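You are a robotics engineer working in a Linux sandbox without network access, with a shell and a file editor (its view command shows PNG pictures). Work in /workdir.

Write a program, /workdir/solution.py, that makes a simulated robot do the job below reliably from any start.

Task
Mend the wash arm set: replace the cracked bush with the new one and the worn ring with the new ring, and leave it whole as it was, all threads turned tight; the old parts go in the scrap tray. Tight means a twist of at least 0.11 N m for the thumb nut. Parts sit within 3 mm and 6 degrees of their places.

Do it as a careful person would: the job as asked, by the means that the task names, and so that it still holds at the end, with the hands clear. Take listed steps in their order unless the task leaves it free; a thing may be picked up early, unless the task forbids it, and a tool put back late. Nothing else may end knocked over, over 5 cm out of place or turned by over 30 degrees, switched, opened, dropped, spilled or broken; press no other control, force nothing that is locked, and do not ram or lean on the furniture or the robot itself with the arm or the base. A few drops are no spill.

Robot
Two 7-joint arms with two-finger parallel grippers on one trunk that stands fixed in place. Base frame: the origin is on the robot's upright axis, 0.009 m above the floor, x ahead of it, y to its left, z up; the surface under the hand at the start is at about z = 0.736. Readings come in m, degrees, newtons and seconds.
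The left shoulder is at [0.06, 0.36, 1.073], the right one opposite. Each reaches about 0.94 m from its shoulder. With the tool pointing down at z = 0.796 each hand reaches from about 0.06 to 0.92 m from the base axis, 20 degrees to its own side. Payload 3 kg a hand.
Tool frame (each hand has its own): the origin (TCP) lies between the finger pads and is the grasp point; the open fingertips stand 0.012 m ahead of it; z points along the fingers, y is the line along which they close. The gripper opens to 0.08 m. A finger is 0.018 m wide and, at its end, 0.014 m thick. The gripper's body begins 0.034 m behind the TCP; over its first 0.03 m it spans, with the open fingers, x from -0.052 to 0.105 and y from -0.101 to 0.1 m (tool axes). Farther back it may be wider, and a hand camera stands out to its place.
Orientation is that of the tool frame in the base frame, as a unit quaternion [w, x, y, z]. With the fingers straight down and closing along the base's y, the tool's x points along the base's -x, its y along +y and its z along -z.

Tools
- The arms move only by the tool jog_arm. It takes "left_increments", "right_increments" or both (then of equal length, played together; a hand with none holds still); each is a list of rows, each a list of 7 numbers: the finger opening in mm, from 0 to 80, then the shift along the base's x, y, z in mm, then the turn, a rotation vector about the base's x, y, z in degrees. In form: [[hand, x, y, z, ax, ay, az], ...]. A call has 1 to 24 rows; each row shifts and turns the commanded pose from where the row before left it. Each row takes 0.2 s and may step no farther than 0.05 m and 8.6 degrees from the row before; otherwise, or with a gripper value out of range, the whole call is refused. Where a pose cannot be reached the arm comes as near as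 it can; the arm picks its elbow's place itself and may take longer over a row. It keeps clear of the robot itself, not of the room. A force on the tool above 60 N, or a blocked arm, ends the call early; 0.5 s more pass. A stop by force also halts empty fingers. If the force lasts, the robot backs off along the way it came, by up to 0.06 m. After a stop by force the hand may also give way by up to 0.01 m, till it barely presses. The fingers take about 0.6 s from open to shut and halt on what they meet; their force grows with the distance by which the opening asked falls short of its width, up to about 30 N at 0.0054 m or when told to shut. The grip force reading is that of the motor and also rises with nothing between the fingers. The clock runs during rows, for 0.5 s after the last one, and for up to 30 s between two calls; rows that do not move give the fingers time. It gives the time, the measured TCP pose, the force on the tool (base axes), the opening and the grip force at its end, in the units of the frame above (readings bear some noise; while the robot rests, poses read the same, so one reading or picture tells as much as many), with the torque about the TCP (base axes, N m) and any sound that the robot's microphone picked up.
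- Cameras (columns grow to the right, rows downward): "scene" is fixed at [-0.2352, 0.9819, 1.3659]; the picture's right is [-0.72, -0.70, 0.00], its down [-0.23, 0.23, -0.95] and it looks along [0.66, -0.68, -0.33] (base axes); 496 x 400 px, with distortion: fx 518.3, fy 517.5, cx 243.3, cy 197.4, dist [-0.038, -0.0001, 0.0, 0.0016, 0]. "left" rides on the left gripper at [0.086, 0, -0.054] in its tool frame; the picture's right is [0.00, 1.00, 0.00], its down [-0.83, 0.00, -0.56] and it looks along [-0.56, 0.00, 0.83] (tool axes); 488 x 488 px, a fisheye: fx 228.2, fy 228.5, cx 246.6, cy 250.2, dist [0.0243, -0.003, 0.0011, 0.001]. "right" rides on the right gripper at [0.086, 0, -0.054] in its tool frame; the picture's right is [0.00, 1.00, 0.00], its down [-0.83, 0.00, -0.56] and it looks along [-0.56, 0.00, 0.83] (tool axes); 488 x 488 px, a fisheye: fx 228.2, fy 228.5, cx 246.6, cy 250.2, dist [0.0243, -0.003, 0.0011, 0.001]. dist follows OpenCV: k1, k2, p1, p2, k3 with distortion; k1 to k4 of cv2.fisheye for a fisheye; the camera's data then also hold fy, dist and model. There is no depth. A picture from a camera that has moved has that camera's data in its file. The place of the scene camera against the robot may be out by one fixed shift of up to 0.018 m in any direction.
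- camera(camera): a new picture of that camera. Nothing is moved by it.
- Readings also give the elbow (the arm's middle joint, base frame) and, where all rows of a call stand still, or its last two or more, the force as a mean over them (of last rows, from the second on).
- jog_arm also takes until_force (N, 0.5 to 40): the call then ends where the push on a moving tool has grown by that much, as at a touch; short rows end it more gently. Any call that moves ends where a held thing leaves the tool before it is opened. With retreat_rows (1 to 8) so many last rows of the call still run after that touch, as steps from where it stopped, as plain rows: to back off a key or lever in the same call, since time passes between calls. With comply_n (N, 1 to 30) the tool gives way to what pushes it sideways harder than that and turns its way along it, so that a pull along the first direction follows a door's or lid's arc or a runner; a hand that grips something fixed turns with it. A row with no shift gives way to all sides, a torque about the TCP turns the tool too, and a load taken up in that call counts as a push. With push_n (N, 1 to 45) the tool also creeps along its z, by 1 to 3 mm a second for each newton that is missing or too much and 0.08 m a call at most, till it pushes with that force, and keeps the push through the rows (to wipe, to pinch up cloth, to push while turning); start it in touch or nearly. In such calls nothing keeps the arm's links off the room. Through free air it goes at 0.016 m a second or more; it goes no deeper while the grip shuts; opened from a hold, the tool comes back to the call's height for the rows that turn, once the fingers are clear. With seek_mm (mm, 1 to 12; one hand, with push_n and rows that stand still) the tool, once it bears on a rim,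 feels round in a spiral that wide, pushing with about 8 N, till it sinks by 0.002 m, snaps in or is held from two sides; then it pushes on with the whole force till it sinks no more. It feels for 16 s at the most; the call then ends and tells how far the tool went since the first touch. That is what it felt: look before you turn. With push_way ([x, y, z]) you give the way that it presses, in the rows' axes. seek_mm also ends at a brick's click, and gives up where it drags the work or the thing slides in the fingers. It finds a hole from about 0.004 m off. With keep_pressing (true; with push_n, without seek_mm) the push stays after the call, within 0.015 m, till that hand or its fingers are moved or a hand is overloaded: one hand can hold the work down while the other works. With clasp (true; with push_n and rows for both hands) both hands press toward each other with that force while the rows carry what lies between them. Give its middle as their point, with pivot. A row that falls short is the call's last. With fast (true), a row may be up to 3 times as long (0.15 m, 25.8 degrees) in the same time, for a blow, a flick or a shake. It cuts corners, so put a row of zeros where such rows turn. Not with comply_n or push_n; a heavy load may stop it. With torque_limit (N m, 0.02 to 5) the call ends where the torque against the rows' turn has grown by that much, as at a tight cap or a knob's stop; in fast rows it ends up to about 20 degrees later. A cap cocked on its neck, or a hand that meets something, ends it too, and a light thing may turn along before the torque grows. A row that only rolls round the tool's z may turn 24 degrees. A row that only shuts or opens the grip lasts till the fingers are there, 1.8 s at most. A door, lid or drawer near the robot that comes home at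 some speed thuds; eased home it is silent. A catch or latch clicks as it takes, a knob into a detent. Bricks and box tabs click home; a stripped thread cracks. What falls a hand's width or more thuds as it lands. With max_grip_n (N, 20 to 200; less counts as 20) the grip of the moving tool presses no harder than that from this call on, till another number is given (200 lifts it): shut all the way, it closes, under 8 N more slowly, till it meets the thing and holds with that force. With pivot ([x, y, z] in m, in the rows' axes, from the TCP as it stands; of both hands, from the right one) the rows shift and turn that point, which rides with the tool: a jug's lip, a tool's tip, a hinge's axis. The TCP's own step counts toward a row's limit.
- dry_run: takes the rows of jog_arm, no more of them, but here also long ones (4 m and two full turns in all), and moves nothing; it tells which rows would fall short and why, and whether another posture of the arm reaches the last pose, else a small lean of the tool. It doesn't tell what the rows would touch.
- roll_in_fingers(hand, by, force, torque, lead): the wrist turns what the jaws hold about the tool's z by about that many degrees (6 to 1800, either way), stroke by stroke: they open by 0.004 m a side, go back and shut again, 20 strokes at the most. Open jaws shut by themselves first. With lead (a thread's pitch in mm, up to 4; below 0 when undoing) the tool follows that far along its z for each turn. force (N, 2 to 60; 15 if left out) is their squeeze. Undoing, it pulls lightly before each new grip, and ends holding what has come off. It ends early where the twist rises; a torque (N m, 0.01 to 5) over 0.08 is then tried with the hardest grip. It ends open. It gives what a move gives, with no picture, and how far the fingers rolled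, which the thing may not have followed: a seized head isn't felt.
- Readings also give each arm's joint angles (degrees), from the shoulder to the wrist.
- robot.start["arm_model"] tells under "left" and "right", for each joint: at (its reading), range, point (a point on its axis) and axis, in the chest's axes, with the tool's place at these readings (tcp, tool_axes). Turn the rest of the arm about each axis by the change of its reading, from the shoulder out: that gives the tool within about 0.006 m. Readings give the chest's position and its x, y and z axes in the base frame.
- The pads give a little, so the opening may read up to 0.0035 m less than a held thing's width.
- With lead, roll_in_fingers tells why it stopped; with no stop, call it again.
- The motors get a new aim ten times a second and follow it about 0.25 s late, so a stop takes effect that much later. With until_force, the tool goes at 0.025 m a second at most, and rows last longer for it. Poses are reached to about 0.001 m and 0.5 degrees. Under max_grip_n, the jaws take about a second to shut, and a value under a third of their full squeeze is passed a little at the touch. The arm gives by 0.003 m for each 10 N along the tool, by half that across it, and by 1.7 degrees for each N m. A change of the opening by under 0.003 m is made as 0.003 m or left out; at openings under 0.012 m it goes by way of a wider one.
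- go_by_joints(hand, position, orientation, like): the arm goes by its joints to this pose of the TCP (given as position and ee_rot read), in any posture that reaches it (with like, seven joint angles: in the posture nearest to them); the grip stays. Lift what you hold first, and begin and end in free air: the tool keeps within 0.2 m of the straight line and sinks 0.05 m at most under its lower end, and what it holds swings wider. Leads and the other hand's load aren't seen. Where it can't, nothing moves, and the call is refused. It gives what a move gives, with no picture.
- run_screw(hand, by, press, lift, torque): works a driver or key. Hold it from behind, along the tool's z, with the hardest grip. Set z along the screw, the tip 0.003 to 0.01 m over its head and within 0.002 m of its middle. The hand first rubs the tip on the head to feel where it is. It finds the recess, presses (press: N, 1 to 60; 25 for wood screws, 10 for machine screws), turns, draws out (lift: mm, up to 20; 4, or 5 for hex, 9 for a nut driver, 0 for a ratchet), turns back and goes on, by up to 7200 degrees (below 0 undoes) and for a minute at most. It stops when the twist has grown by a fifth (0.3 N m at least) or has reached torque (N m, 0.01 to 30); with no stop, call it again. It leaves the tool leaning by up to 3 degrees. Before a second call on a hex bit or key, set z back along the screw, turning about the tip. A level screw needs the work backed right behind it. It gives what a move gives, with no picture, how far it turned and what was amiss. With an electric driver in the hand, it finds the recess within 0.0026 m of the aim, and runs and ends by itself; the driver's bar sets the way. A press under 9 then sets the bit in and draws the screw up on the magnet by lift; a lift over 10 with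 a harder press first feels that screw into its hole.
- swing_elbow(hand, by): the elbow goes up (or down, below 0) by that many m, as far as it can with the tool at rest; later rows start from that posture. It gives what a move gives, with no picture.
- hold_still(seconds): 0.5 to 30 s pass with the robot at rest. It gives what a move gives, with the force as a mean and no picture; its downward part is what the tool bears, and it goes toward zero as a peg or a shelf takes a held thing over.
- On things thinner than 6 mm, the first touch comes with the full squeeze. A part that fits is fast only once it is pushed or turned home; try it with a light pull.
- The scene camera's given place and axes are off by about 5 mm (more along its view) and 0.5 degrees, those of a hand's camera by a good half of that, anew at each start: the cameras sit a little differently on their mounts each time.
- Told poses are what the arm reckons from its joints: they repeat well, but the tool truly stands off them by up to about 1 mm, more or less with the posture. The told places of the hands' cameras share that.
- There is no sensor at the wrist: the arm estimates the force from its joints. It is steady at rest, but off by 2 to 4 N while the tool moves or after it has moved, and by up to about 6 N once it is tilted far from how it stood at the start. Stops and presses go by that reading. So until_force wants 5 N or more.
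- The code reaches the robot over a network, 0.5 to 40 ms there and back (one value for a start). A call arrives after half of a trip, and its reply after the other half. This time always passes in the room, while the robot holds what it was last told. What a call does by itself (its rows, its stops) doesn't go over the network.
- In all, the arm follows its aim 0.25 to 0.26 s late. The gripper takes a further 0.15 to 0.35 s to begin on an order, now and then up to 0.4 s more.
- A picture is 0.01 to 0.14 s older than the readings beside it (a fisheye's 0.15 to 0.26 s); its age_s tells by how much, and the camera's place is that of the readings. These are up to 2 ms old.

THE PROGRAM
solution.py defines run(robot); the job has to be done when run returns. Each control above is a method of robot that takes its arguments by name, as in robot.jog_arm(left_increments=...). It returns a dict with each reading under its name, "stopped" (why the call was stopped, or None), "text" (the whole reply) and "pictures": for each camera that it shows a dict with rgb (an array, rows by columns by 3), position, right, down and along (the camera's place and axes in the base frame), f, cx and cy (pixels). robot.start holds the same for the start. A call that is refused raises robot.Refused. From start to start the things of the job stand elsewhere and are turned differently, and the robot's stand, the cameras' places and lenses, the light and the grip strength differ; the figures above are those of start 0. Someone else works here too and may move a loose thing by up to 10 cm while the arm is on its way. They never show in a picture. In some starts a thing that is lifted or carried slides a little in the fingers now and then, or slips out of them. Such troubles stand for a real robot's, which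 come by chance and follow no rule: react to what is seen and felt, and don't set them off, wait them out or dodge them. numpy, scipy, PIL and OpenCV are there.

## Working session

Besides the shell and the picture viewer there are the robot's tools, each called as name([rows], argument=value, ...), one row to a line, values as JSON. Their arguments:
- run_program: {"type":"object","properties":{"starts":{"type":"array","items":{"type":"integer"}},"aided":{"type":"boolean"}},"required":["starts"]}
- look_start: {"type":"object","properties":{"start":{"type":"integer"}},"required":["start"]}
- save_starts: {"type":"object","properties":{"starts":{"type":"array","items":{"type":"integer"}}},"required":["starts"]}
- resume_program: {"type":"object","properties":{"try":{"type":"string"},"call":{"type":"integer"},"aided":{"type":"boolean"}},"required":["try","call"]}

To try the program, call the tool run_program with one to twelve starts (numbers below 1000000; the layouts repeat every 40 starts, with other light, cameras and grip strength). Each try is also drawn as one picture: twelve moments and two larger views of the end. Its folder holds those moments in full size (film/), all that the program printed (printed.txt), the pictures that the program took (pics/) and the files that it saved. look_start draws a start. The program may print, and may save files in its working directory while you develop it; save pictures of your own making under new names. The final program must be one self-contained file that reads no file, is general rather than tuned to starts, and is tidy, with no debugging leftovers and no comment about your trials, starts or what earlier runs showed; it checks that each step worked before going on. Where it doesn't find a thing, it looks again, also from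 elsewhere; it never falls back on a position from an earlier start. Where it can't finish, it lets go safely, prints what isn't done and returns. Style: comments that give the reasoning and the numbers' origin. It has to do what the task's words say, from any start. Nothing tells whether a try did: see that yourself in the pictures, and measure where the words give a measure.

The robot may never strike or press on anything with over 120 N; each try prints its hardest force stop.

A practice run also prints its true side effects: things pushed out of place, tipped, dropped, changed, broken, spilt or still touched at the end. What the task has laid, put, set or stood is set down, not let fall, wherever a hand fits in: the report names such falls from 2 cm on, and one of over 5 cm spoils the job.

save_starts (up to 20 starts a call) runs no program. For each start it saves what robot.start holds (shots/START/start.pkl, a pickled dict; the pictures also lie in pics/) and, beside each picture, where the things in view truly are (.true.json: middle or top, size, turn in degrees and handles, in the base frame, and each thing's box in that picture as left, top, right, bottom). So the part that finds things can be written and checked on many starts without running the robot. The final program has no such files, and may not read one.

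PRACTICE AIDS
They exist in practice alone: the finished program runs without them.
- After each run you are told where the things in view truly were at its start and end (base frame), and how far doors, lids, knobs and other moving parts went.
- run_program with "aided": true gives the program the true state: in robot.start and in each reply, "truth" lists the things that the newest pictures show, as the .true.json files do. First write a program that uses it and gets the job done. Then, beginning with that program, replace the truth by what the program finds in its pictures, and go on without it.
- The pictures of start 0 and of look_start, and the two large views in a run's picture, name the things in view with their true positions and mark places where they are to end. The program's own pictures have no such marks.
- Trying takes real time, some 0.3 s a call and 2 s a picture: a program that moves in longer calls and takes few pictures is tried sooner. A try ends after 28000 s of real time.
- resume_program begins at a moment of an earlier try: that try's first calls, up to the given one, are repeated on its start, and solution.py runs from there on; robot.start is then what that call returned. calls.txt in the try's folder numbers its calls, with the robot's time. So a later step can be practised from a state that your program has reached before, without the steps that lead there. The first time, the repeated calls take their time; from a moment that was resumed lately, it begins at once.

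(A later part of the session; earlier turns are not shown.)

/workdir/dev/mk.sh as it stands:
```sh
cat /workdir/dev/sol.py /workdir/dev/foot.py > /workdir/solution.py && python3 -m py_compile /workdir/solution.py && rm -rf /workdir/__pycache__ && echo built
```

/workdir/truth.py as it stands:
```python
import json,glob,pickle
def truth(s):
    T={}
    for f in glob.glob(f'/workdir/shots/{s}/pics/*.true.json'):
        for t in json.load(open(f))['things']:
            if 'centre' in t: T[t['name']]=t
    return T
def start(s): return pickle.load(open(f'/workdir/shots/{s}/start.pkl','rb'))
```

```bash
cd /workdir; sed -n 1080,1400p dev/sol.py
```

```text
                raise Stuck("the board with the stand is not to be seen")
            for hand in self.hands:
                hand.go(Aim(np.array([x, 220 * hand.sign, 1080]), 0))
            views = [hand.look() for hand in self.hands]
        self.main = self.nearer_hand(whole)
        views += self.calibrate(whole)
        bench.stand.pose, bench.stand.doubt = whole.pose, 1.5
        bench.stack = [bench.old_bush, bench.wash_arm, bench.old_ring, bench.rinse_arm, bench.nut]
        for part in bench.stack:
            part.pose = bench.seat(part)
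        for thing in (bench.tray, bench.new_bush, bench.new_ring):
            if not bench.locate(thing, *views, radius=480):
                self.search(thing)

    def calibrate(self, whole):
        """Look at the whole set from three sides, for its height and the turn of the camera's mount.

        A bore has to meet the spindle within about 1 mm. The fingers tell the camera's place
        well enough for that, but not its pitch, which shows when opposite views have to agree.
        """
        bench, hand, views = self.bench, self.main, []
        for _ in range(ATTEMPTS):
            before = whole.pose
            yaw = [bench.board.yaw, self.along_board(hand), hand.yaw_at(before.p, -55) - STROKE / 2][len(views)]
            ahead = 0 if views else -70
            self.travel(hand, Aim(before.p + bench.board.R @ (ahead, 0, CARRY - ahead), yaw))
            view = hand.look()
            if not bench.locate(whole, view):
                self.search(whole)
            views = views + [view] if apart(before.p, whole.pose.p) < (8 if views else 30) else []
            if len(views) == 3:
                break
        else:
            raise Stuck("the stand does not stay in its place")
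        found = fit(views, whole.outline, whole.pose, (3, 3, 5, 0, 0, 2), whole.solids,
                    reaches=(10, 8, 5, 3, 2), mount_play=(0.1, 0.1, 0.1, 0.3, 0.3, 0.3))
        if found.match < 0.5 or not hand.sightings:
            raise Stuck("the views of the set do not agree")
        hand.mount, hand.calibrated = views[-1].mount, True
        whole.pose, bench.board.p[2] = found.pose, found.pose.p[2]
        bench.board = fit(views, board_outline, bench.board, (5, 5, 0, 0, 0, 0.5)).pose
        return views

    def search(self, thing):
        """Look for a thing from one place after another, beginning near where it was."""
        bench = self.bench
        spots = list(bench.board.world(grid([-180, -20], [-250, 0, 250], [CARRY + 50])))
        if thing.pose:
            spots.sort(key=lambda spot: apart(spot, thing.pose.p))
        for roll in (0, -90):
            for spot in spots:
                hand = min(self.hands, key=lambda hand: apart(hand.shoulder, spot) + 150 * hand.resting)
                aim = Aim(spot, bench.board.yaw + roll * hand.sign)
                if self.first_in_reach([(hand, aim)]):
                    self.travel(hand, aim)
                    if bench.locate(thing, hand.look(), radius=480):
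                        return
        raise Stuck(f"the {thing.name} is not to be found")

    def look_at_stand(self, hand):
        view = hand.look()
        if not self.bench.follow(self.bench.stand, view):
            raise Mishap("the stand is not where it was")
        return view

    def check_hold(self, hand, view):
        """Measure the held part in the fingers; tells whether it was made out."""
        found = self.bench.find_held(view, hand.part)
        if found:
            hand.part.pose, hand.hold = found.pose, hand.tool.inverse() @ found.pose
        return bool(found)

    def recover(self, part):
        """After a mishap: lay down what is still held, draw back and find the part again."""
        bench = self.bench
        hand = next((hand for hand in self.hands if not hand.resting), self.main)
        if hand.part:
            self.lift(hand)
            self.lay_down(hand, self.main, part.lean)
            return
        hand.set_jaws(max(hand.jaws, part.width + 12))
        hand.go(hand.aim.at(max(self.carry, hand.tool.p[2])))
        view = hand.look()
        if not bench.follow(bench.stand, view) and apart(part.pose.p, bench.stand.pose.p) < 60:
            self.search(bench.stand)
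        if part in bench.stack:
            bench.stack.remove(part)
        if apart(part.pose.p, bench.stand.pose.p) < 60:
            self.travel(self.main, Aim(bench.stand.pose.p, self.along_board(self.main)))
            view = self.look_at_stand(self.main)
            if bench.locate_on_spindle(view, part, np.arange(part.seat, STUD + 2, 6)):
                bench.stack.append(part)
                return
        part.pose = bench.grounded(part, part.pose)
        if not bench.locate(part, view):
            self.search(part)

    # ----- choosing grips and places

    def grips(self, hand, part, pose, lean, room, blockers, margin=MARGIN):
        """Aims at which the hand holds the part at pose, as (cost, aim), the best first.

        room is how much wider than the part the jaws will open there. margin is to shrink from
        plan to grip, so that a millimetre's difference between two looks overthrows no plan.
        """
        holding = hand.part is part and hand.aim.lean == lean
        if lean:
            # The wrist stays on the inner side of the arm's line, or its joints would flip over.
            # They have most room where it is about 690 from the shoulder.
            yaws = hand.yaw_at(pose.p, np.arange(-170, -25, 10))
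            costs = [abs(apart(Aim(pose.p, yaw, lean).tool.world((0, 0, -WRIST)), hand.shoulder) - 690) / 60
                     for yaw in yaws]
        elif part.long:
            held = part.pose.yaw - hand.tool.yaw if holding else 0
            yaws, costs = [self.along_board(hand) + wrap(pose.yaw - held - self.along_board(hand), 180)], [0]
        else:
            yaws = self.along_board(hand) + np.arange(-180, 181, 15)
            yaws = yaws[abs(yaws - hand.yaw_at(pose.p, -55)) < 135]
            costs = abs(yaws - (self.along_board(hand) if hand is self.main else 0)) / 90
            beyond, out = self.bench.overhang(pose.p)
            if -3 < beyond < 50:      # at the board's edge the jaws had better close along it
                costs += 6 * abs(np.sin(np.radians(yaws) - np.arctan2(out[1], out[0])))
        if holding:
            offset, span = hand.hold.p, hand.span
        else:
            # Leaning, the TCP stays 3 short of the bore, which keeps the palm 10 off the spindle.
            offset, span = Aim(np.zeros(3), 0, lean).tool.local((-3 if lean else part.back, 0, -part.grip)), part.width
        options = []
        for yaw, cost in zip(yaws, costs):
            aim = hand.aim_at(pose.p, offset, yaw, lean)
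            if 300 < apart(aim.p, hand.shoulder) < (900 if lean else 820):
                gap = self.bench.gap(hand.posed(aim).world(hand_points(span + room)), blockers)
                if gap > margin:
                    options.append((cost + max(0, 12 - gap) / 4, aim))
        return sorted(options, key=lambda option: option[0])

    def spindle_grips(self, part, pose):
        """Aims for a part on the spindle; the grips are made to clear the stand and the stack."""
        blockers = self.bench.blockers(part, self.bench.stand, *self.bench.stack)
        return [aim for _, aim in self.grips(self.main, part, pose, part.lean, 20, blockers)]

    def with_arms_on(self, part):
        """The blockers as they will be when the part's turn comes to go on the spindle."""
        bench = self.bench
        return bench.blockers(part) + [(bench.seat(arm), arm.solids)
                                       for arm in (bench.wash_arm, bench.rinse_arm) if arm.seat < part.seat]

    def free_places(self, hand, taker, lean):
        """Yields (hand, aim) to lay the held part down where taker can grip it at that lean."""
        bench, part = self.bench, hand.part
        inside = BOARD - abs(part.points[:, 1::-1]).max(0) - 2
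        before_board = -BOARD[0] - np.arange(50, 130, 15)       # with room for a finger in between
        local = grid([*before_board, *np.arange(-inside[0], 80, 12)], np.arange(-inside[1], inside[1], 20), [0])
        spots = bench.board.world(local)
        stretch = np.maximum(apart(spots, hand.shoulder), apart(spots, taker.shoulder))
        costs = apart(spots, part.pose.p) + apart(spots, bench.stand.pose.p) + 5 * np.maximum(0, stretch - 720)
        if not part.long:               # small parts show better on the green, and stand firmer off its edge
            costs += 1000 * (local[:, 0] < -BOARD[0]) + 100 * (local[:, 0] < 12 - inside[0])
        if part is bench.nut:           # the strip before the stand is the only one long enough for the arms
            costs += 1000 * (abs(local[:, 1]) < 260)
        for place in part.places:       # if it has to be laid down again, something was amiss there
            costs += 300 * (apart(spots, place) < 40)
        now, later, laid = bench.blockers(part), self.with_arms_on(part), replace(part)
        for wanted in (30, 18, 8):      # 30 lets a finger in between it and its neighbours
            for index in np.argsort(costs):
                pose = bench.grounded(part, upright(spots[index], bench.board.yaw + 90))
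                if stretch[index] < 785 and bench.gap(pose.world(part.points), later) > wanted:
                    if self.grips(taker, laid, pose, lean, 20, later, 3 * MARGIN):
                        for _, aim in self.grips(hand, part, pose, hand.aim.lean, 12, now)[:2]:
                            yield hand, aim

    def tray_places(self, hand):
        """(hand, aim) to lay the held part in the tray, the best first."""
        bench, part = self.bench, hand.part
        blockers, options = bench.blockers(part), []
        # The ring comes first and goes to one end, so that the bush has room.
        for x, y in grid([-36, 36] if part is bench.old_ring else np.arange(-36, 37, 6), [-12, 0, 12]):
            pose = bench.tray.pose @ Pose((x, y, TRAY_FLOOR))
            gap = bench.gap(pose.world(part.points), blockers)
            if gap > MARGIN:
                cost = max(0, 10 - gap) / 4
                options += [(cost + more, aim) for more, aim in self.grips(hand, part, pose, 0, 8, blockers)[:1]]
        return [(hand, aim) for _, aim in sorted(options, key=lambda option: option[0])[:6]]

    # ----- gripping and setting down

    def reach_for(self, part):
        """Bring the main hand's open jaws round a part on the spindle."""
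        bench, hand = self.bench, self.main
        option = self.first_in_reach((hand, aim) for aim in self.spindle_grips(part, part.pose))
        if not option:
            raise Stuck(f"the {part.name} on the spindle is out of reach")
        aim, before = option[1], part.pose
        hand.jaws = part.width + 20
        self.travel(hand, aim)
        view = self.look_at_stand(hand)
        bench.refresh(view, bench.stand)
        if apart(before.p, part.pose.p) > 10:
            raise Mishap("the stand has been moved")
        if not bench.locate_on_spindle(view, part, [part.pose.p[2] - bench.board.p[2]]):
            raise Mishap(f"the {part.name} is not seen on the spindle")
        if abs(part.pose.p[2] - bench.seat(part).p[2]) < 4:
            part.pose.p = bench.seat(part).p
        aim = min(self.spindle_grips(part, part.pose), key=lambda new: abs(new.yaw - aim.yaw), default=aim)
        self.descend(hand, aim, 10)

    def descend(self, hand, aim, slowly):
        """Straight down to a grip, feeling the way over the last stretch."""
        above = [aim.at(hand.tool.p[2])] if apart(aim.p, hand.tool.p) > 2 else []
        hand.lower(*above, aim.raised(slowly))
        if hand.feel(aim) and hand.tool.p[2] > aim.p[2] + 3:
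            raise Mishap("the hand met something on its way down")

    def lift(self, hand):
        """Raise the held part to carrying height; along the spindle so gently that the stand stays."""
        part, stand = hand.part, self.bench.stand.pose
        if apart(part.pose.p, stand.p) < 10:
            start = hand.aim
            clear = start.raised(max(8, stand.p[2] + SHAFT + 3 - part.pose.p[2]))
            if all(hand.feel(clear, force=12) for _ in range(3)):       # half the set's weight
                hand.feel(start)
                hand.release(12)
                raise Mishap(f"the {part.name} binds on the spindle")
        hand.go(hand.aim.at(self.carry), step=30)

    def best_grip(self, part, taker, lean):
        """(hand, aim, room, handle) for a lying part, by taker at that lean if that will do; or None."""
        other, blockers = self.hands[taker is self.hands[0]], self.bench.blockers(part)
        ways = [(taker, lean if part.pose.tilt < 8 else 0), (taker, 0), (other, 0), (taker, LEAN), (other, LEAN)]
        handles = [part] + [replace(part, back=back, width=width) for back, width in part.spare]
        return self.first_in_reach(
            (hand, aim, room, handle) for handle in handles
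            for hand, lean in dict.fromkeys(ways) if not (lean and part.long) for room in (20, 10)
            for _, aim in self.grips(hand, handle, part.pose, lean, room, blockers)[:5])

    def pick_up(self, part, taker, lean):
        """Take a part from wherever it is; gives the hand that has it."""
        bench = self.bench
        if part in bench.stack:
            if part is bench.nut:
                self.unscrew()
            else:
                self.reach_for(part)
                self.main.grasp(part, part.width)
            bench.stack.remove(part)
            self.lift(self.main)
            return self.main

        option = self.best_grip(part, taker, lean)
        if not option:
            raise Buried(f"neither hand can get at the {part.name}")
        hand, aim, room, handle = option
        hand.jaws = handle.width + room
        self.travel(hand, aim)
        for height in (None, CLOSE_LOOK):
            if height:
                hand.lower(aim.raised(height))
            view, before = hand.look(), part.pose
            if not height:
                bench.refresh(view, part)
            if not bench.locate(part, view) or apart(before.p, part.pose.p) > 15:
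                raise Mishap(f"the {part.name} is not where it was")
            if part.pose.tilt < 5 and abs(part.pose.p[2] - bench.floor(part.pose.p)) < 2:
                flat = bench.grounded(part, part.pose)
                found = bench.confirm(view, part, [flat], (3, 3, 0.3, 0, 0, 3 * part.long))
                part.pose = found.pose if found else flat
            grips = self.grips(hand, handle, part.pose, aim.lean, room, bench.blockers(part), MARGIN / 3)
            aim = next((new for _, new in grips if abs(new.yaw - aim.yaw) < 5), None)
            if not aim:
                raise Mishap(f"the way to the {part.name} has changed")
        self.descend(hand, aim, part.height + 2)
        hand.grasp(part, handle.width)
        self.lift(hand)
        return hand

    def set_down(self, hand, aim, room):
        """Lower the held part till it stands, and let go."""
        bench, part = self.bench, hand.part

        def clearance():
            return part.pose.world(part.points)[:, 2].min() - bench.floor(part.pose.p)

        part.places.append(part.pose.p)
        hand.lower(hand.aim.raised(14 - clearance()))
        for _ in range(3):
            # A tipped part is pressed till it turns level in the fingers.
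            touched = hand.feel(aim.raised(-8), force=TOUCH if part.pose.tilt < 5 else 2 * TOUCH)
            if touched and clearance() > 4:     # a false touch, unless the part has slid down
                self.check_hold(hand, hand.look())
            if touched and clearance() < 4:
                break
        else:
            raise Mishap(f"the {part.name} did not come to stand at the height expected")
        hand.release(room)
        part.pose = bench.grounded(part, part.pose)
        hand.go(aim.at(self.carry))
        if not bench.locate(part, hand.look()):
            raise Mishap(f"the {part.name} is not where it was laid")

    def carry_to(self, hand, places, room):
        """Set the held part down at the first of places(); tells whether any was in reach."""
        bench, part = self.bench, hand.part
        for _ in range(ATTEMPTS):
            option = self.first_in_reach(islice(places(), 30), deeper=12)
            if not option:
                return False
            self.travel(hand, option[1])
            view, floor = hand.look(), bench.floor(part.pose.p)
            self.check_hold(hand, view)
            bench.refresh(view, part)
            aim = hand.aim.raised(floor - part.pose.p[2])
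            points = hand.posed(aim).world(np.vstack([hand.hold.world(part.points), hand_points(hand.span + room)]))
            if floor == bench.floor(part.pose.p) and bench.gap(points, bench.blockers(part)) > MARGIN / 2:
                self.set_down(hand, aim, room)
                return True
        raise Stuck("things do not stay in their places")

    def lay_down(self, hand, taker, lean):
        if not self.carry_to(hand, lambda: self.free_places(hand, taker, lean), 12):
            raise Stuck(f"there is no room to lay the {hand.part.name} down")
```

```bash
cd /workdir; sed -n 1400,1700p dev/sol.py; cat dev/foot.py; cat dev/chaos.py
```

```text
    def thread(self, part):
        """Lower the held part over the spindle till it bears; tells whether its hold allowed that."""
        bench, hand = self.bench, self.main
        # The nut bears on the start of its thread, 8 over its seat.
        foot = part.seat + 8 * (part is bench.nut)

        def aims():
            pose = bench.stand.pose @ Pose(foot * UP)
            if part is bench.nut:
                return [hand.aim_at(pose.p, hand.hold.p, self.stroke_ends()[1])]
            return self.spindle_grips(part, pose)

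        for approach in range(4):
            option = self.first_in_reach((hand, aim) for aim in aims())
            if not option:
                raise Stuck("the spindle is out of reach")
            # From right above, the wash arm's blade would hide the stand.
            planned, aside = option[1], bench.board.R @ (-60 * bool(part.back), 0, 0)
            self.travel(hand, replace(planned, p=planned.p + aside))
            if not self.check_hold(hand, self.look_at_stand(hand)) or part.pose.tilt > 5:
                return False
            aim = min(aims(), key=lambda aim: abs(aim.yaw - planned.yaw), default=None)
            if aim and apart(planned.p, aim.p) < 10:
                hand.lower(aim.at(self.carry), aim.raised(STUD + 4 - foot))
                # Seeking may drag the loose stand, and would lever the wash arm round in the fingers.
                if self.slide_down(aim, foot, may_seek=approach > 0 and not part.back):
                    return True
                self.lift(hand)
        return False

    def slide_down(self, aim, foot, may_seek):
        """Push the held part down the spindle to the height foot; tells whether it got there."""
        hand, part = self.main, self.main.part

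        def height():
            return part.pose.p[2] - self.bench.board.p[2]

        # A first stop may be an error of the force estimate, or the bore centring on the shaft's taper.
        for _ in range(3):
            hand.feel(aim.at(hand.tool.p[2] + foot - 3 - height()))
            if height() > foot + 2.5:
                self.check_hold(hand, hand.look())
            if height() < foot + 2.5:
                return True
            on_the_end = SHAFT - 2 < height() < SHAFT + 3 or height() > STUD - 2
            if part.pose.tilt > 7 or on_the_end and not may_seek:
                break
            if on_the_end:
                hand.seek()
        return False

    # ----- the nut

    def stroke_ends(self):
        """The yaws between which the wrist works the nut, the clockwise end first."""
        middle = self.main.yaw_at(self.bench.stand.pose.p, -55)
        return middle - STROKE / 2, middle + STROKE / 2

    def straddle_nut(self, yaw):
        """Measure stand and nut, and centre the open jaws on it; gives its height over its seat."""
        bench, hand, nut = self.bench, self.main, self.bench.nut
        before = bench.stand.pose
        view = self.look_at_stand(hand)
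        if apart(before.p, bench.stand.pose.p) > 5:
            raise Mishap("the stand has moved")
        if not bench.locate_on_spindle(view, nut, [nut.pose.p[2] - bench.board.p[2]]):
            raise Mishap("the thumb nut is not seen on the spindle")
        aim = Aim(bench.stand.pose.p, yaw).at(nut.pose.p[2] + nut.grip)
        if hand.tool.p[2] > aim.p[2] + 10:
            self.descend(hand, aim, 16)
        elif apart(aim.p, hand.aim.p) > 1.2:    # following less would walk the loose stand along, grip by grip
            hand.go(aim)
        elif abs(aim.p[2] - hand.aim.p[2]) > 1.5:
            hand.go(hand.aim.at(aim.p[2]))
        return nut.pose.p[2] - bench.seat(nut).p[2]

    def unscrew(self):
        """Turn the nut off its thread, in long strokes, and end holding it."""
        bench, hand, nut = self.bench, self.main, self.bench.nut
        start, stand_yaw = self.stroke_ends()[0], bench.stand.pose.yaw
        hand.jaws = nut.width + 12
        self.travel(hand, Aim(bench.stand.pose.p, start))
        # The first stroke is short, to see that the nut gives before the loose stand does.
        for by in [20] + [STROKE] * 16:
            risen = self.straddle_nut(start)
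            if abs(wrap(bench.stand.pose.yaw - stand_yaw)) > 12:
                raise Stuck("the stand turns along with the thumb nut")
            hand.roll(0, by, PITCH * by / 360, torque_limit=RUNNING if by == STROKE else 5)
            if abs(hand.opening - nut.width) > 4:
                raise Mishap("the jaws did not shut on the thumb nut")
            # The thread is 7.5 long. Near its end, a pull far under the stand's weight tells.
            if risen > 5.4:
                gripped, before = hand.aim, hand.tool.p[2]
                hand.feel(gripped.at(before + 6), force=6)
                if hand.tool.p[2] > before + 2.5:
                    nut.pose = upright(hand.tool.p - nut.grip * UP, hand.tool.yaw)
                    hand.take(nut, nut.width)
                    return
                hand.go(gripped)
            hand.roll(nut.width + 12, start - hand.aim.yaw, 0)
        raise Stuck("the thumb nut does not come off")

    def screw_on(self):
        """Run the nut down its thread and tighten it."""
        bench, hand, nut = self.bench, self.main, self.bench.nut
        start = self.stroke_ends()[1]
        if hand.part:
            # It bears on the stud; half a mm more presses it into the thread with 2 N.
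            hand.roll(0, -STROKE, -PITCH * STROKE / 360 - 0.5)
            hand.part = None
            hand.roll(nut.width + 12, start - hand.aim.yaw, 0)
        else:
            hand.jaws = nut.width + 12
            self.travel(hand, Aim(bench.stand.pose.p, start))
        # Long strokes stop too late for a thread that comes tight, so they end 0.7 over the seat.
        for _ in range(14):
            by = min(STROKE, (self.straddle_nut(start) - 0.7) / PITCH * 360)
            if by < 60:
                break
            hand.roll(0, -by, -PITCH * by / 360, torque_limit=RUNNING)
            hand.roll(nut.width + 12, start - hand.aim.yaw, 0)
        else:
            raise Stuck("the thumb nut does not run down its thread")
        # It is tight when, in its seat, it has twice in a row met the torque.
        tight = 0
        for _ in range(6):
            hand.read(self.robot.roll_in_fingers(hand=hand.side, by=12 if tight else 360, torque=TIGHT, lead=PITCH))
            tight = tight + 1 if "rose to the torque" in hand.stopped else 0
            hand.set_jaws(nut.width + 12)
            hand.go(hand.aim)
            if self.straddle_nut(hand.aim.yaw) < 1.5 and tight > 1:
                return
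        raise Stuck("the thumb nut does not come tight in its seat")

    # ----- the steps

    def persist(self, part, attempt):
        """Repeat attempt() till it tells that the part has arrived, recovering from mishaps."""
        upset = False
        for _ in range(ATTEMPTS):
            try:
                if upset:
                    self.recover(part)
                upset = False
                if attempt():
                    return
            except Mishap as mishap:
                print(f"Trying again: {mishap}.")
                upset = True
            except Buried:
                self.dig_out(part)
        raise Stuck(f"the {part.name} has not arrived after {ATTEMPTS} attempts")

    def dig_out(self, part):
        """Free a part that has come to lie under an arm: take the top one off, move it, put that back."""
        bench = self.bench
        if bench.wash_arm not in bench.stack or apart(part.pose.p, bench.stand.pose.p) > 260:
            raise Stuck(f"neither hand can get at the {part.name}")
        top = bench.stack[-1]
        self.lay_aside(top)
        self.lay_ready(part)
        self.mount(top)

    def lay_aside(self, part):
        def attempt():
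            if part in self.bench.stack or part.dropped and self.best_grip(part, self.main, 0):
                self.lay_down(self.pick_up(part, self.main, 0), self.main, 0)
            return True

        self.persist(part, attempt)

    def lay_ready(self, part):
        """Move a part that has been dropped, or that the main hand could not grip once the arms below it are on."""
        def attempt():
            grips = self.grips(self.main, part, part.pose, 0, 20, self.with_arms_on(part), 2 * MARGIN)
            if part.dropped or not self.first_in_reach((self.main, aim) for _, aim in grips[:3]):
                self.lay_down(self.pick_up(part, self.main, 0), self.main, 0)
            return True

        self.persist(part, attempt)

    def scrap(self, part):
        bench = self.bench

        def attempt():
            taker = self.nearer_hand(bench.tray)
            if not bench.in_tray(part.pose.p) or part.dropped and self.best_grip(part, taker, 0):
                hand = self.pick_up(part, taker, 0)
                # Only the upright hand fits into the tray.
                if hand.aim.lean or not self.carry_to(hand, lambda: self.tray_places(hand), 8):
                    self.lay_down(hand, taker, 0)
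            return bench.in_tray(part.pose.p)

        self.persist(part, attempt)

    def check_tray(self):
        bench = self.bench
        hand = self.nearer_hand(bench.tray)
        self.travel(hand, Aim(bench.tray.pose.p + bench.board.R @ (-80, 0, CARRY + 30), bench.board.yaw))
        view = hand.look()
        for thing in (bench.tray, bench.old_ring, bench.old_bush):
            if not bench.locate(thing, view):
                self.search(thing)
        self.scrap(bench.old_ring)
        self.scrap(bench.old_bush)

    def mount(self, part):
        bench, main = self.bench, self.main

        def attempt():
            if part not in bench.stack or (part is not bench.nut and not self.is_seated(part)):
                hand = self.pick_up(part, main, part.lean)
                if (hand, hand.aim.lean, hand.span) != (main, part.lean, part.width) or not self.thread(part):
                    self.lay_down(hand, main, part.lean)
                    return False
                bench.stack.append(part)
                if part is not bench.nut:
                    main.release(14)
            if part is bench.nut:
                self.screw_on()
            main.go(main.aim.at(self.carry), step=30)
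            if not bench.locate_on_spindle(self.look_at_stand(main), part, [part.seat]):
                raise Mishap(f"the {part.name} is not seen in its seat")
            return self.is_seated(part)

        self.persist(part, attempt)
        if part.long:
            self.line_up(part)

    def is_seated(self, part):
        return abs(part.pose.p[2] - self.bench.seat(part).p[2]) < 3

    def line_up(self, arm):
        """Turn an arm on the spindle till it lies along the stand, to half the 6 degrees allowed."""
        bench, hand = self.bench, self.main

        def attempt():
            if not bench.locate_on_spindle(self.look_at_stand(hand), arm, [arm.seat]):
                raise Mishap(f"the {arm.name} is not seen in its seat")
            if abs(wrap(arm.pose.yaw - bench.stand.pose.yaw, 180)) < 3:
                return True
            self.reach_for(arm)
            hand.grasp(arm, arm.width)
            axis, start, off = bench.stand.pose.p, hand.aim, wrap(bench.stand.pose.yaw - arm.pose.yaw, 180)
            hand.feel(*(Aim(axis + turn(z=by) @ (start.p - axis), start.yaw + by) for by in np.linspace(0, off, 5)[1:]))
            hand.release(14)
            hand.go(hand.aim.at(self.carry), step=30)
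            return False

        self.persist(arm, attempt)

    def withdraw(self):
        """Set down whatever is held, by touch, and take both hands away."""
        def let_go(hand):
            if hand.part:
                hand.feel(hand.aim.at(self.bench.board.p[2]))
                hand.release(12)

        def draw_back(hand):
            if hand.jaws == 0 and not hand.part:
                hand.set_jaws(min(80, hand.opening + 12))
            self.rest(hand)

        for hand in self.hands if self.bench else []:
            for action in (let_go, draw_back):
                try:
                    action(hand)
                except (Mishap, self.robot.Refused) as trouble:
                    print(f"While taking the {hand.side} hand away: {trouble}.")


def run(robot):
    job = Job(robot)
    steps = job.steps()
    try:
        while steps:
            steps[0][1]()
            steps.pop(0)
        print("Done: the set is whole and tight, and the old parts are in the tray.")
    except (Stuck, Mishap, robot.Refused) as trouble:
        print(f"Stopped: {trouble}. Not done: {'; '.join(name for name, _ in steps)}.")
    job.withdraw()


# ================= DEV ONLY: recorder =================
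import pickle as _pk, traceback as _tb, builtins as _bi
np.set_printoptions(suppress=True, precision=1, linewidth=220)
_L = open("log.txt", "w", buffering=1); _S = {"t": 0, "n": 0, "truth": {}, "job": None, "views": [], "ops": [], "depth": 0}
_TN = {"stand": "service stand"}
def _log(*a): _bi.print(f"{_S['t']:6.1f} #{_S['n']:<3d}", " " * _S["depth"], *a, file=_L)
def print(*a):
    _log("PRINT", *a); _bi.print(f"[{_S['t']:.0f}]", *a)
def _pp(p): return None if p is None else (p.p.copy(), p.R.copy())
def _snap():
    j = _S["job"]; b = j and j.bench
    if not b: return None
    return dict(board=_pp(b.board), poses={t.name: _pp(t.pose) for t in b.things}, stack=[t.name for t in b.stack],
                held={h.side: (h.part.name, _pp(h.hold)) for h in j.hands if h.part})
def _err(thing, pose):
    t = _S["truth"].get(_TN.get(thing.name, thing.name))
    if not t or pose is None: return ""
    h = max(s.high[2] for s in thing.solids)
    e = pose.world((0, 0, h / 2)) - 1000 * np.array(t["centre"])
    return f"err {e}" + (f" yaw {wrap(pose.yaw - t['yaw'], 180):.1f}" if thing.long else "") + f" tilt {pose.tilt:.1f}/{t['tilt']}" + ("" if t["n"] == _S["n"] else " (old)") + (" !!" if np.abs(e).max() > 4 else "")
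class _Rec:
    def __init__(s, r):
        s.r, s.Refused, s.start = r, r.Refused, r.start; s.note(r.start)
    def note(s, rep):
        _S["t"] = rep.get("time", _S["t"])
        if rep.get("pictures"):
            for t in rep.get("truth") or []:
                if "centre" in t and "size" in t: _S["truth"][t["name"]] = dict(t, n=_S["n"])
            for k, p in rep["pictures"].items(): p["id"] = f"{_S['n']:03d}_{k}"
    def __getattr__(s, name):
        def f(**k):
            try: rep = getattr(s.r, name)(**k)
            except s.Refused as e:
                _log("REFUSED", name, k, e); raise
            _S["n"] += 1; s.note(rep)
            side = k.get("hand") or next((x for x in ("left", "right") if x + "_increments" in k), None)
            opts = {a: b for a, b in k.items() if "increments" not in a}
            if name == "dry_run":
                if "every row" not in rep["text"]: _log("dry", side, rep["text"][:110].replace("\n", " "))
            elif side:
                rows = np.array(k.get(side + "_increments", [[0] * 7]))
                _log(name[:4], side[0], len(rows), rows[:, 1:].sum(0), opts or "", "->", 1000 * np.array(rep[side + "_position"]), f"o {1000 * rep[side + '_opening']:.1f}",
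                     "F", np.array(rep[side + "_contact_force"]), "M", [round(float(x), 2) for x in rep[side + "_moment"]], (rep.get("stopped") or "")[:160], rep.get("heard") or "",
                     [x for x in rep if "reach" in x] or "", "J", np.rint(rep[side + "_joint angles"]).astype(int),
                     {a: b for a, b in rep.items() if not a.startswith(("left", "right", "chest", "text", "truth", "pictures", "time", "stopped", "heard", "head"))} or "")
            return rep
        return f
def _wrap(cls, name, after=None):
    old = getattr(cls, name)
    def new(self, *a, **k):
        if not after: _log(">", name, *[getattr(x, "name", getattr(x, "side", x if isinstance(x, (int, float)) else "")) for x in a])
        _S["depth"] += 1; snap = _snap() if after else None; t0 = time.process_time()
        try: r = old(self, *a, **k)
        finally: _S["depth"] -= 1
        if after: after(self, a, k, r, snap, time.process_time() - t0)
        return r
    setattr(cls, name, new)
for _n in ("survey calibrate search recover reach_for descend lift pick_up set_down carry_to lay_down thread slide_down straddle_nut unscrew screw_on "
           "lay_aside lay_ready scrap mount line_up withdraw check_tray dig_out right").split():
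    if hasattr(Job, _n): _wrap(Job, _n)
_fits = []; _fit0 = fit
def fit(*a, **k):
    r = _fit0(*a, **k); _fits.append(r); return r
def _a_view(self, a, k, v, snap, dt):
    v.index = len(_S["views"])
    _S["views"].append(dict(pic={x: y for x, y in a[0].items() if x != "rgb"}, png=cv2.imencode(".png", np.asarray(a[0]["rgb"], np.uint8))[1], tool=_pp(self.tool), opening=self.opening,
                            mount=_pp(self.mount), side=self.side, truth=dict(_S["truth"]), snap=snap, n=_S["n"], t=_S["t"]))
    _log(f"view {v.index} {self.side}", *(["mount", self.mount.p, np.round(turn_vector(self.mount.R), 2).tolist()] if v.index < 8 else []))
_wrap(Hand, "view", _a_view)
def _a_confirm(self, a, k, r, snap, dt):
    view, thing, guesses = a[:3]; pose = getattr(r, "pose", r)
    m = [f for f in _fits if pose is not None and f.pose is pose]
    if _tb.extract_stack()[-3].name != "find": _log(f"see {thing.name} v{view.index} g{len(guesses)}", f"s {r.score:.2f} vis {m[0].visible:.2f} {pose.p} {_err(thing, pose)}" if m else f"NONE {[(round(float(f.match), 2), round(float(f.visible), 2)) for f in _fits[-len(guesses):]]}", f"{dt:.2f}s")
    _S["ops"].append(dict(view=view.index, thing=thing.name, guesses=[_pp(g) for g in guesses], play=a[3], result=_pp(pose), snap=snap, caller=_tb.extract_stack()[-3].name)); _fits.clear()
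_wrap(Bench, "confirm", _a_confirm)
def _a_find(self, a, k, r, snap, dt):
    view, thing = a[:2]
    _log(f"find {thing.name} v{view.index}", f"s {r.score:.2f} {r.pose.p} {_err(thing, r.pose)}" if r else "NONE", f"{dt:.2f}s")
_wrap(Bench, "find", _a_find)
_init0 = Job.__init__
def _init(self, robot): _init0(self, robot); _S["job"] = self
Job.__init__ = _init
_KEYS = np.array([[0.632, 0.263, 0.545, -0.192], [0.516, 0.388, 0.526, -0.119], [0.534, 0.379, 0.408, -0.048], [0.569, 0.208, 0.559, -0.246], [0.438, 0.368, 0.565, -0.071], [0.531, 0.128, 0.478, -0.314], [0.534, 0.312, 0.595, -0.167], [0.48, 0.196, 0.475, -0.208], [0.439, 0.269, 0.406, -0.059], [0.516, 0.147, 0.547, -0.277], [0.533, 0.309, 0.573, -0.224], [0.559, 0.217, 0.61, -0.341], [0.565, 0.279, 0.534, -0.231], [0.601, 0.276, 0.549, -0.202], [0.614, 0.162, 0.391, -0.349], [0.456, 0.236, 0.612, -0.226], [0.572, 0.272, 0.551, -0.161], [0.489, 0.221, 0.52, -0.136], [0.541, 0.329, 0.593, -0.148], [0.455, 0.273, 0.545, -0.094], [0.607, 0.261, 0.614, -0.206], [0.562, 0.218, 0.581, -0.263], [0.481, 0.182, 0.457, -0.264], [0.566, 0.142, 0.589, -0.307], [0.446, 0.334, 0.672, -0.124], [0.511, 0.162, 0.565, -0.254], [0.523, 0.315, 0.549, -0.086], [0.545, 0.3, 0.595, -0.175], [0.523, 0.311, 0.562, -0.105], [0.617, 0.233, 0.616, -0.27], [0.606, 0.119, 0.505, -0.421], [0.493, 0.383, 0.408, -0.046], [0.62, 0.254, 0.521, -0.204], [0.633, 0.269, 0.506, -0.167], [0.502, 0.155, 0.571, -0.347], [0.526, 0.144, 0.575, -0.32], [0.407, 0.054, 0.533, -0.323], [0.503, 0.188, 0.557, -0.222], [0.499, 0.41, 0.669, -0.164], [0.566, 0.291, 0.559, -0.237]])
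_run0 = run
def run(robot):
    _S['layout'] = int(abs(_KEYS - [*robot.start['left_position'][:2], *robot.start['right_position'][:2]]).sum(1).argmin())
    try: _run0(_Rec(robot))
    except Exception:
        _log(_tb.format_exc()); _bi.print(_tb.format_exc()[-250:])
    finally:
        _log("cpu", time.process_time()); _pk.dump(dict(views=_S["views"], ops=_S["ops"]), open("rec.pkl", "wb"))

# ================= DEV ONLY: deliberate drops =================
_go0 = Hand.go; _C = {"n": 0, "rng": None, "done": set()}
def _go(self, *route, step=42):
    lay = _S["layout"]
    if _C["rng"] is None:
        _C["rng"] = np.random.default_rng(lay + SEED)
        names = ["thumb nut", "steel rinse arm", "worn ring", "grey wash arm", "cracked bush", "new bush", "new ring", "new ring", "new bush", "thumb nut"]
        _C["which"] = set(_C["rng"].choice(names, 3, replace=False)); _log("CHAOS", _C["which"])
    rng, b = _C["rng"], _S["job"].bench
    if lay not in CALM and self.part and self.part.name in _C["which"] and apart(route[-1].p, self.tool.p) > 70:
        rows = self.rows(route, step, 8.4)[:20]
        path = self.part.pose.p + np.cumsum(rows[:, 1:4], 0)
        d = apart(path, b.stand.pose.p); ks = np.flatnonzero((d > 15) & (d < 130))
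        if len(ks) and (rng.random() < 0.5 or self.part.name[:3] in ("new", "wor", "cra") or d[-1] < d[0]):
            k = max(0, int(rng.choice(ks)) - 1); _C["which"].discard(self.part.name); _log("CHAOS drop", self.part.name, k, d.round())
            rows[k:, 0] = self.span + 8
            self.jog(rows[:k + 4]); self.jog([[0] * 7])
    return _go0(self, *route, step=step)
Hand.go = _go
```

```bash
cd /workdir; sh dev/mk.sh; cd dev; python3 smoke.py | tail -3; cat smoke.py | head -30; cat lg.sh; cat sm.py; cat rec.py
```

```text
built
[0] Stopped: smoke reached the first call. Not done: find the set, the new parts and the tray; take the thumb nut off; take the rinse arm off; put the worn ring in the tray; take the wash arm off; put the cracked bush in the tray; fit the new bush; lay the new ring ready; lay the thumb nut ready; put the wash arm back; fit the new ring; put the rinse arm back; screw the thumb nut on tight; check that the rinse arm is still in line; check that the old parts are still in the tray.
[0] While taking the left hand away: smoke reached the first call.
[0] While taking the right hand away: smoke reached the first call.
import sys,os;sys.path.insert(0,'/workdir');sys.path.insert(0,'/workdir/dev')
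from truth import start
S=start(7);os.makedirs('/tmp/smoke',exist_ok=True);os.chdir('/tmp/smoke')
import solution
class R:
    class Refused(Exception): pass
    start=S
    def jog_arm(s,**k): raise s.Refused('smoke reached the first call')
solution.run(R())
# lg.sh run from to [grep -v pattern] [width]; J=X shows joints
awk -v a=$2 -v b=$3 '{n=substr($2,2)+0; if(n>=a&&n<=b)print}' /workdir/runs/$1/log.txt | grep -Ev "${4:-view [0-9]|straddle}" | sed -E 's/ +/ /g; s/^ ?[0-9.]+ //; s/ [0-9.]+s$//; s/stopped in row ([0-9]+) \((left|right) hand\): the/STOP\1/; s/; the commanded pose now lies.* got//; s/ tilt 0.0\/0//; s/.until_force./uf/; s/, approached as far as the arm can//; s/.head pan, tilt.: [^]]*\]//; s/ \{\}//; s/ M \[[^]]*\]//; s/-0\. /0 /g; s/0\. /0 /g; s/jog_ //' | sed -E "s/ ${J:-J} \[[^]]*\]//" | cut -c1-${5:-230}
"summary of runs: stand moves, big errors, misses"
import sys,glob,re,numpy as np
from rec import *
for r in runs(*sys.argv[1:]):
    print('==',r.name);last=None;o2=[]
    for o in r.ops:
        if o['thing']=='stand' and o['result'] and o['view']>4 and r.views[o['view']]['side']==r.views[4]['side']:
            p=P(o['result']);t=r.truth(o['view'],make_stand())
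            if t is None: continue
            c=np.array([*t.p[:2],t.yaw])
            if last is not None and abs(c-last).max()>1.5: o2.append(f"#{r.views[o['view']]['n']}:{np.rint(c-last).astype(int).tolist()}")
            last=c
    print(' stand',' '.join(o2))
    for l in open(r.d+'/log.txt'):
        if float(l.split()[0] if l[:6].strip().replace('.','').isdigit() else 99)<25 and (' see ' in l or ' find ' in l): continue
        if ('!!' in l and '(old)' not in l) or 'NONE' in l or ('PRINT' in l and 'Done' not in l) or 'REFUSED' in l or 'out of reach' in l or 'thud' in l or 'crack ' in l: print(re.sub(' +',' ',l.rstrip())[:140])
"load recorded runs"
import pickle,glob,cv2,numpy as np
import sol
from sol import *
from dr import overlay
from mont import mont
np.set_printoptions(suppress=True,precision=2,linewidth=220)
TN={"stand":"service stand"}
def P(x): return None if x is None else Pose(*x)
class Run:
    def __init__(s,d):
        s.d=d if '/' in d else '/workdir/runs/'+d; s.name=s.d.split('/')[-1]; r=pickle.load(open(s.d+'/rec.pkl','rb')); s.views,s.ops=r['views'],r['ops']; s.c=(None,None)
    def view(s,i):
        if s.c[0]!=i:
            v=s.views[i]; pic=dict(v['pic'],rgb=cv2.imdecode(v['png'],1)); s.c=(i,View(pic,P(v['tool']))); s.c[1].hand=hand_solids(v['opening'])
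            last=[w for w in s.views if w['side']==v['side']][-1]; s.c[1].set_mount(P(last['mount']))
        return s.c[1]
    def bench(s,snap):
        b=Bench(P(snap['board'])); N={t.name:t for t in b.things}
        for n,p in snap['poses'].items(): N[n].pose=P(p)
        b.stack=[N[n] for n in snap['stack']]; b.N=N; return b
    def truth(s,i,thing,old=False):
        v=s.views[i]; t=v['truth'].get(TN.get(thing.name,thing.name))
        if not t or (t['n']!=v['n'] and not old): return None
        h=max(x.high[2] for x in thing.solids); p=upright(1000*np.array(t['centre'])-[0,0,h/2],t['yaw']); p.true_tilt=t['tilt']; return p
def runs(*pats):
    for pat in pats:
        for d in sorted(glob.glob('/workdir/runs/'+pat+'/rec.pkl')): yield Run(d[:-8])
```

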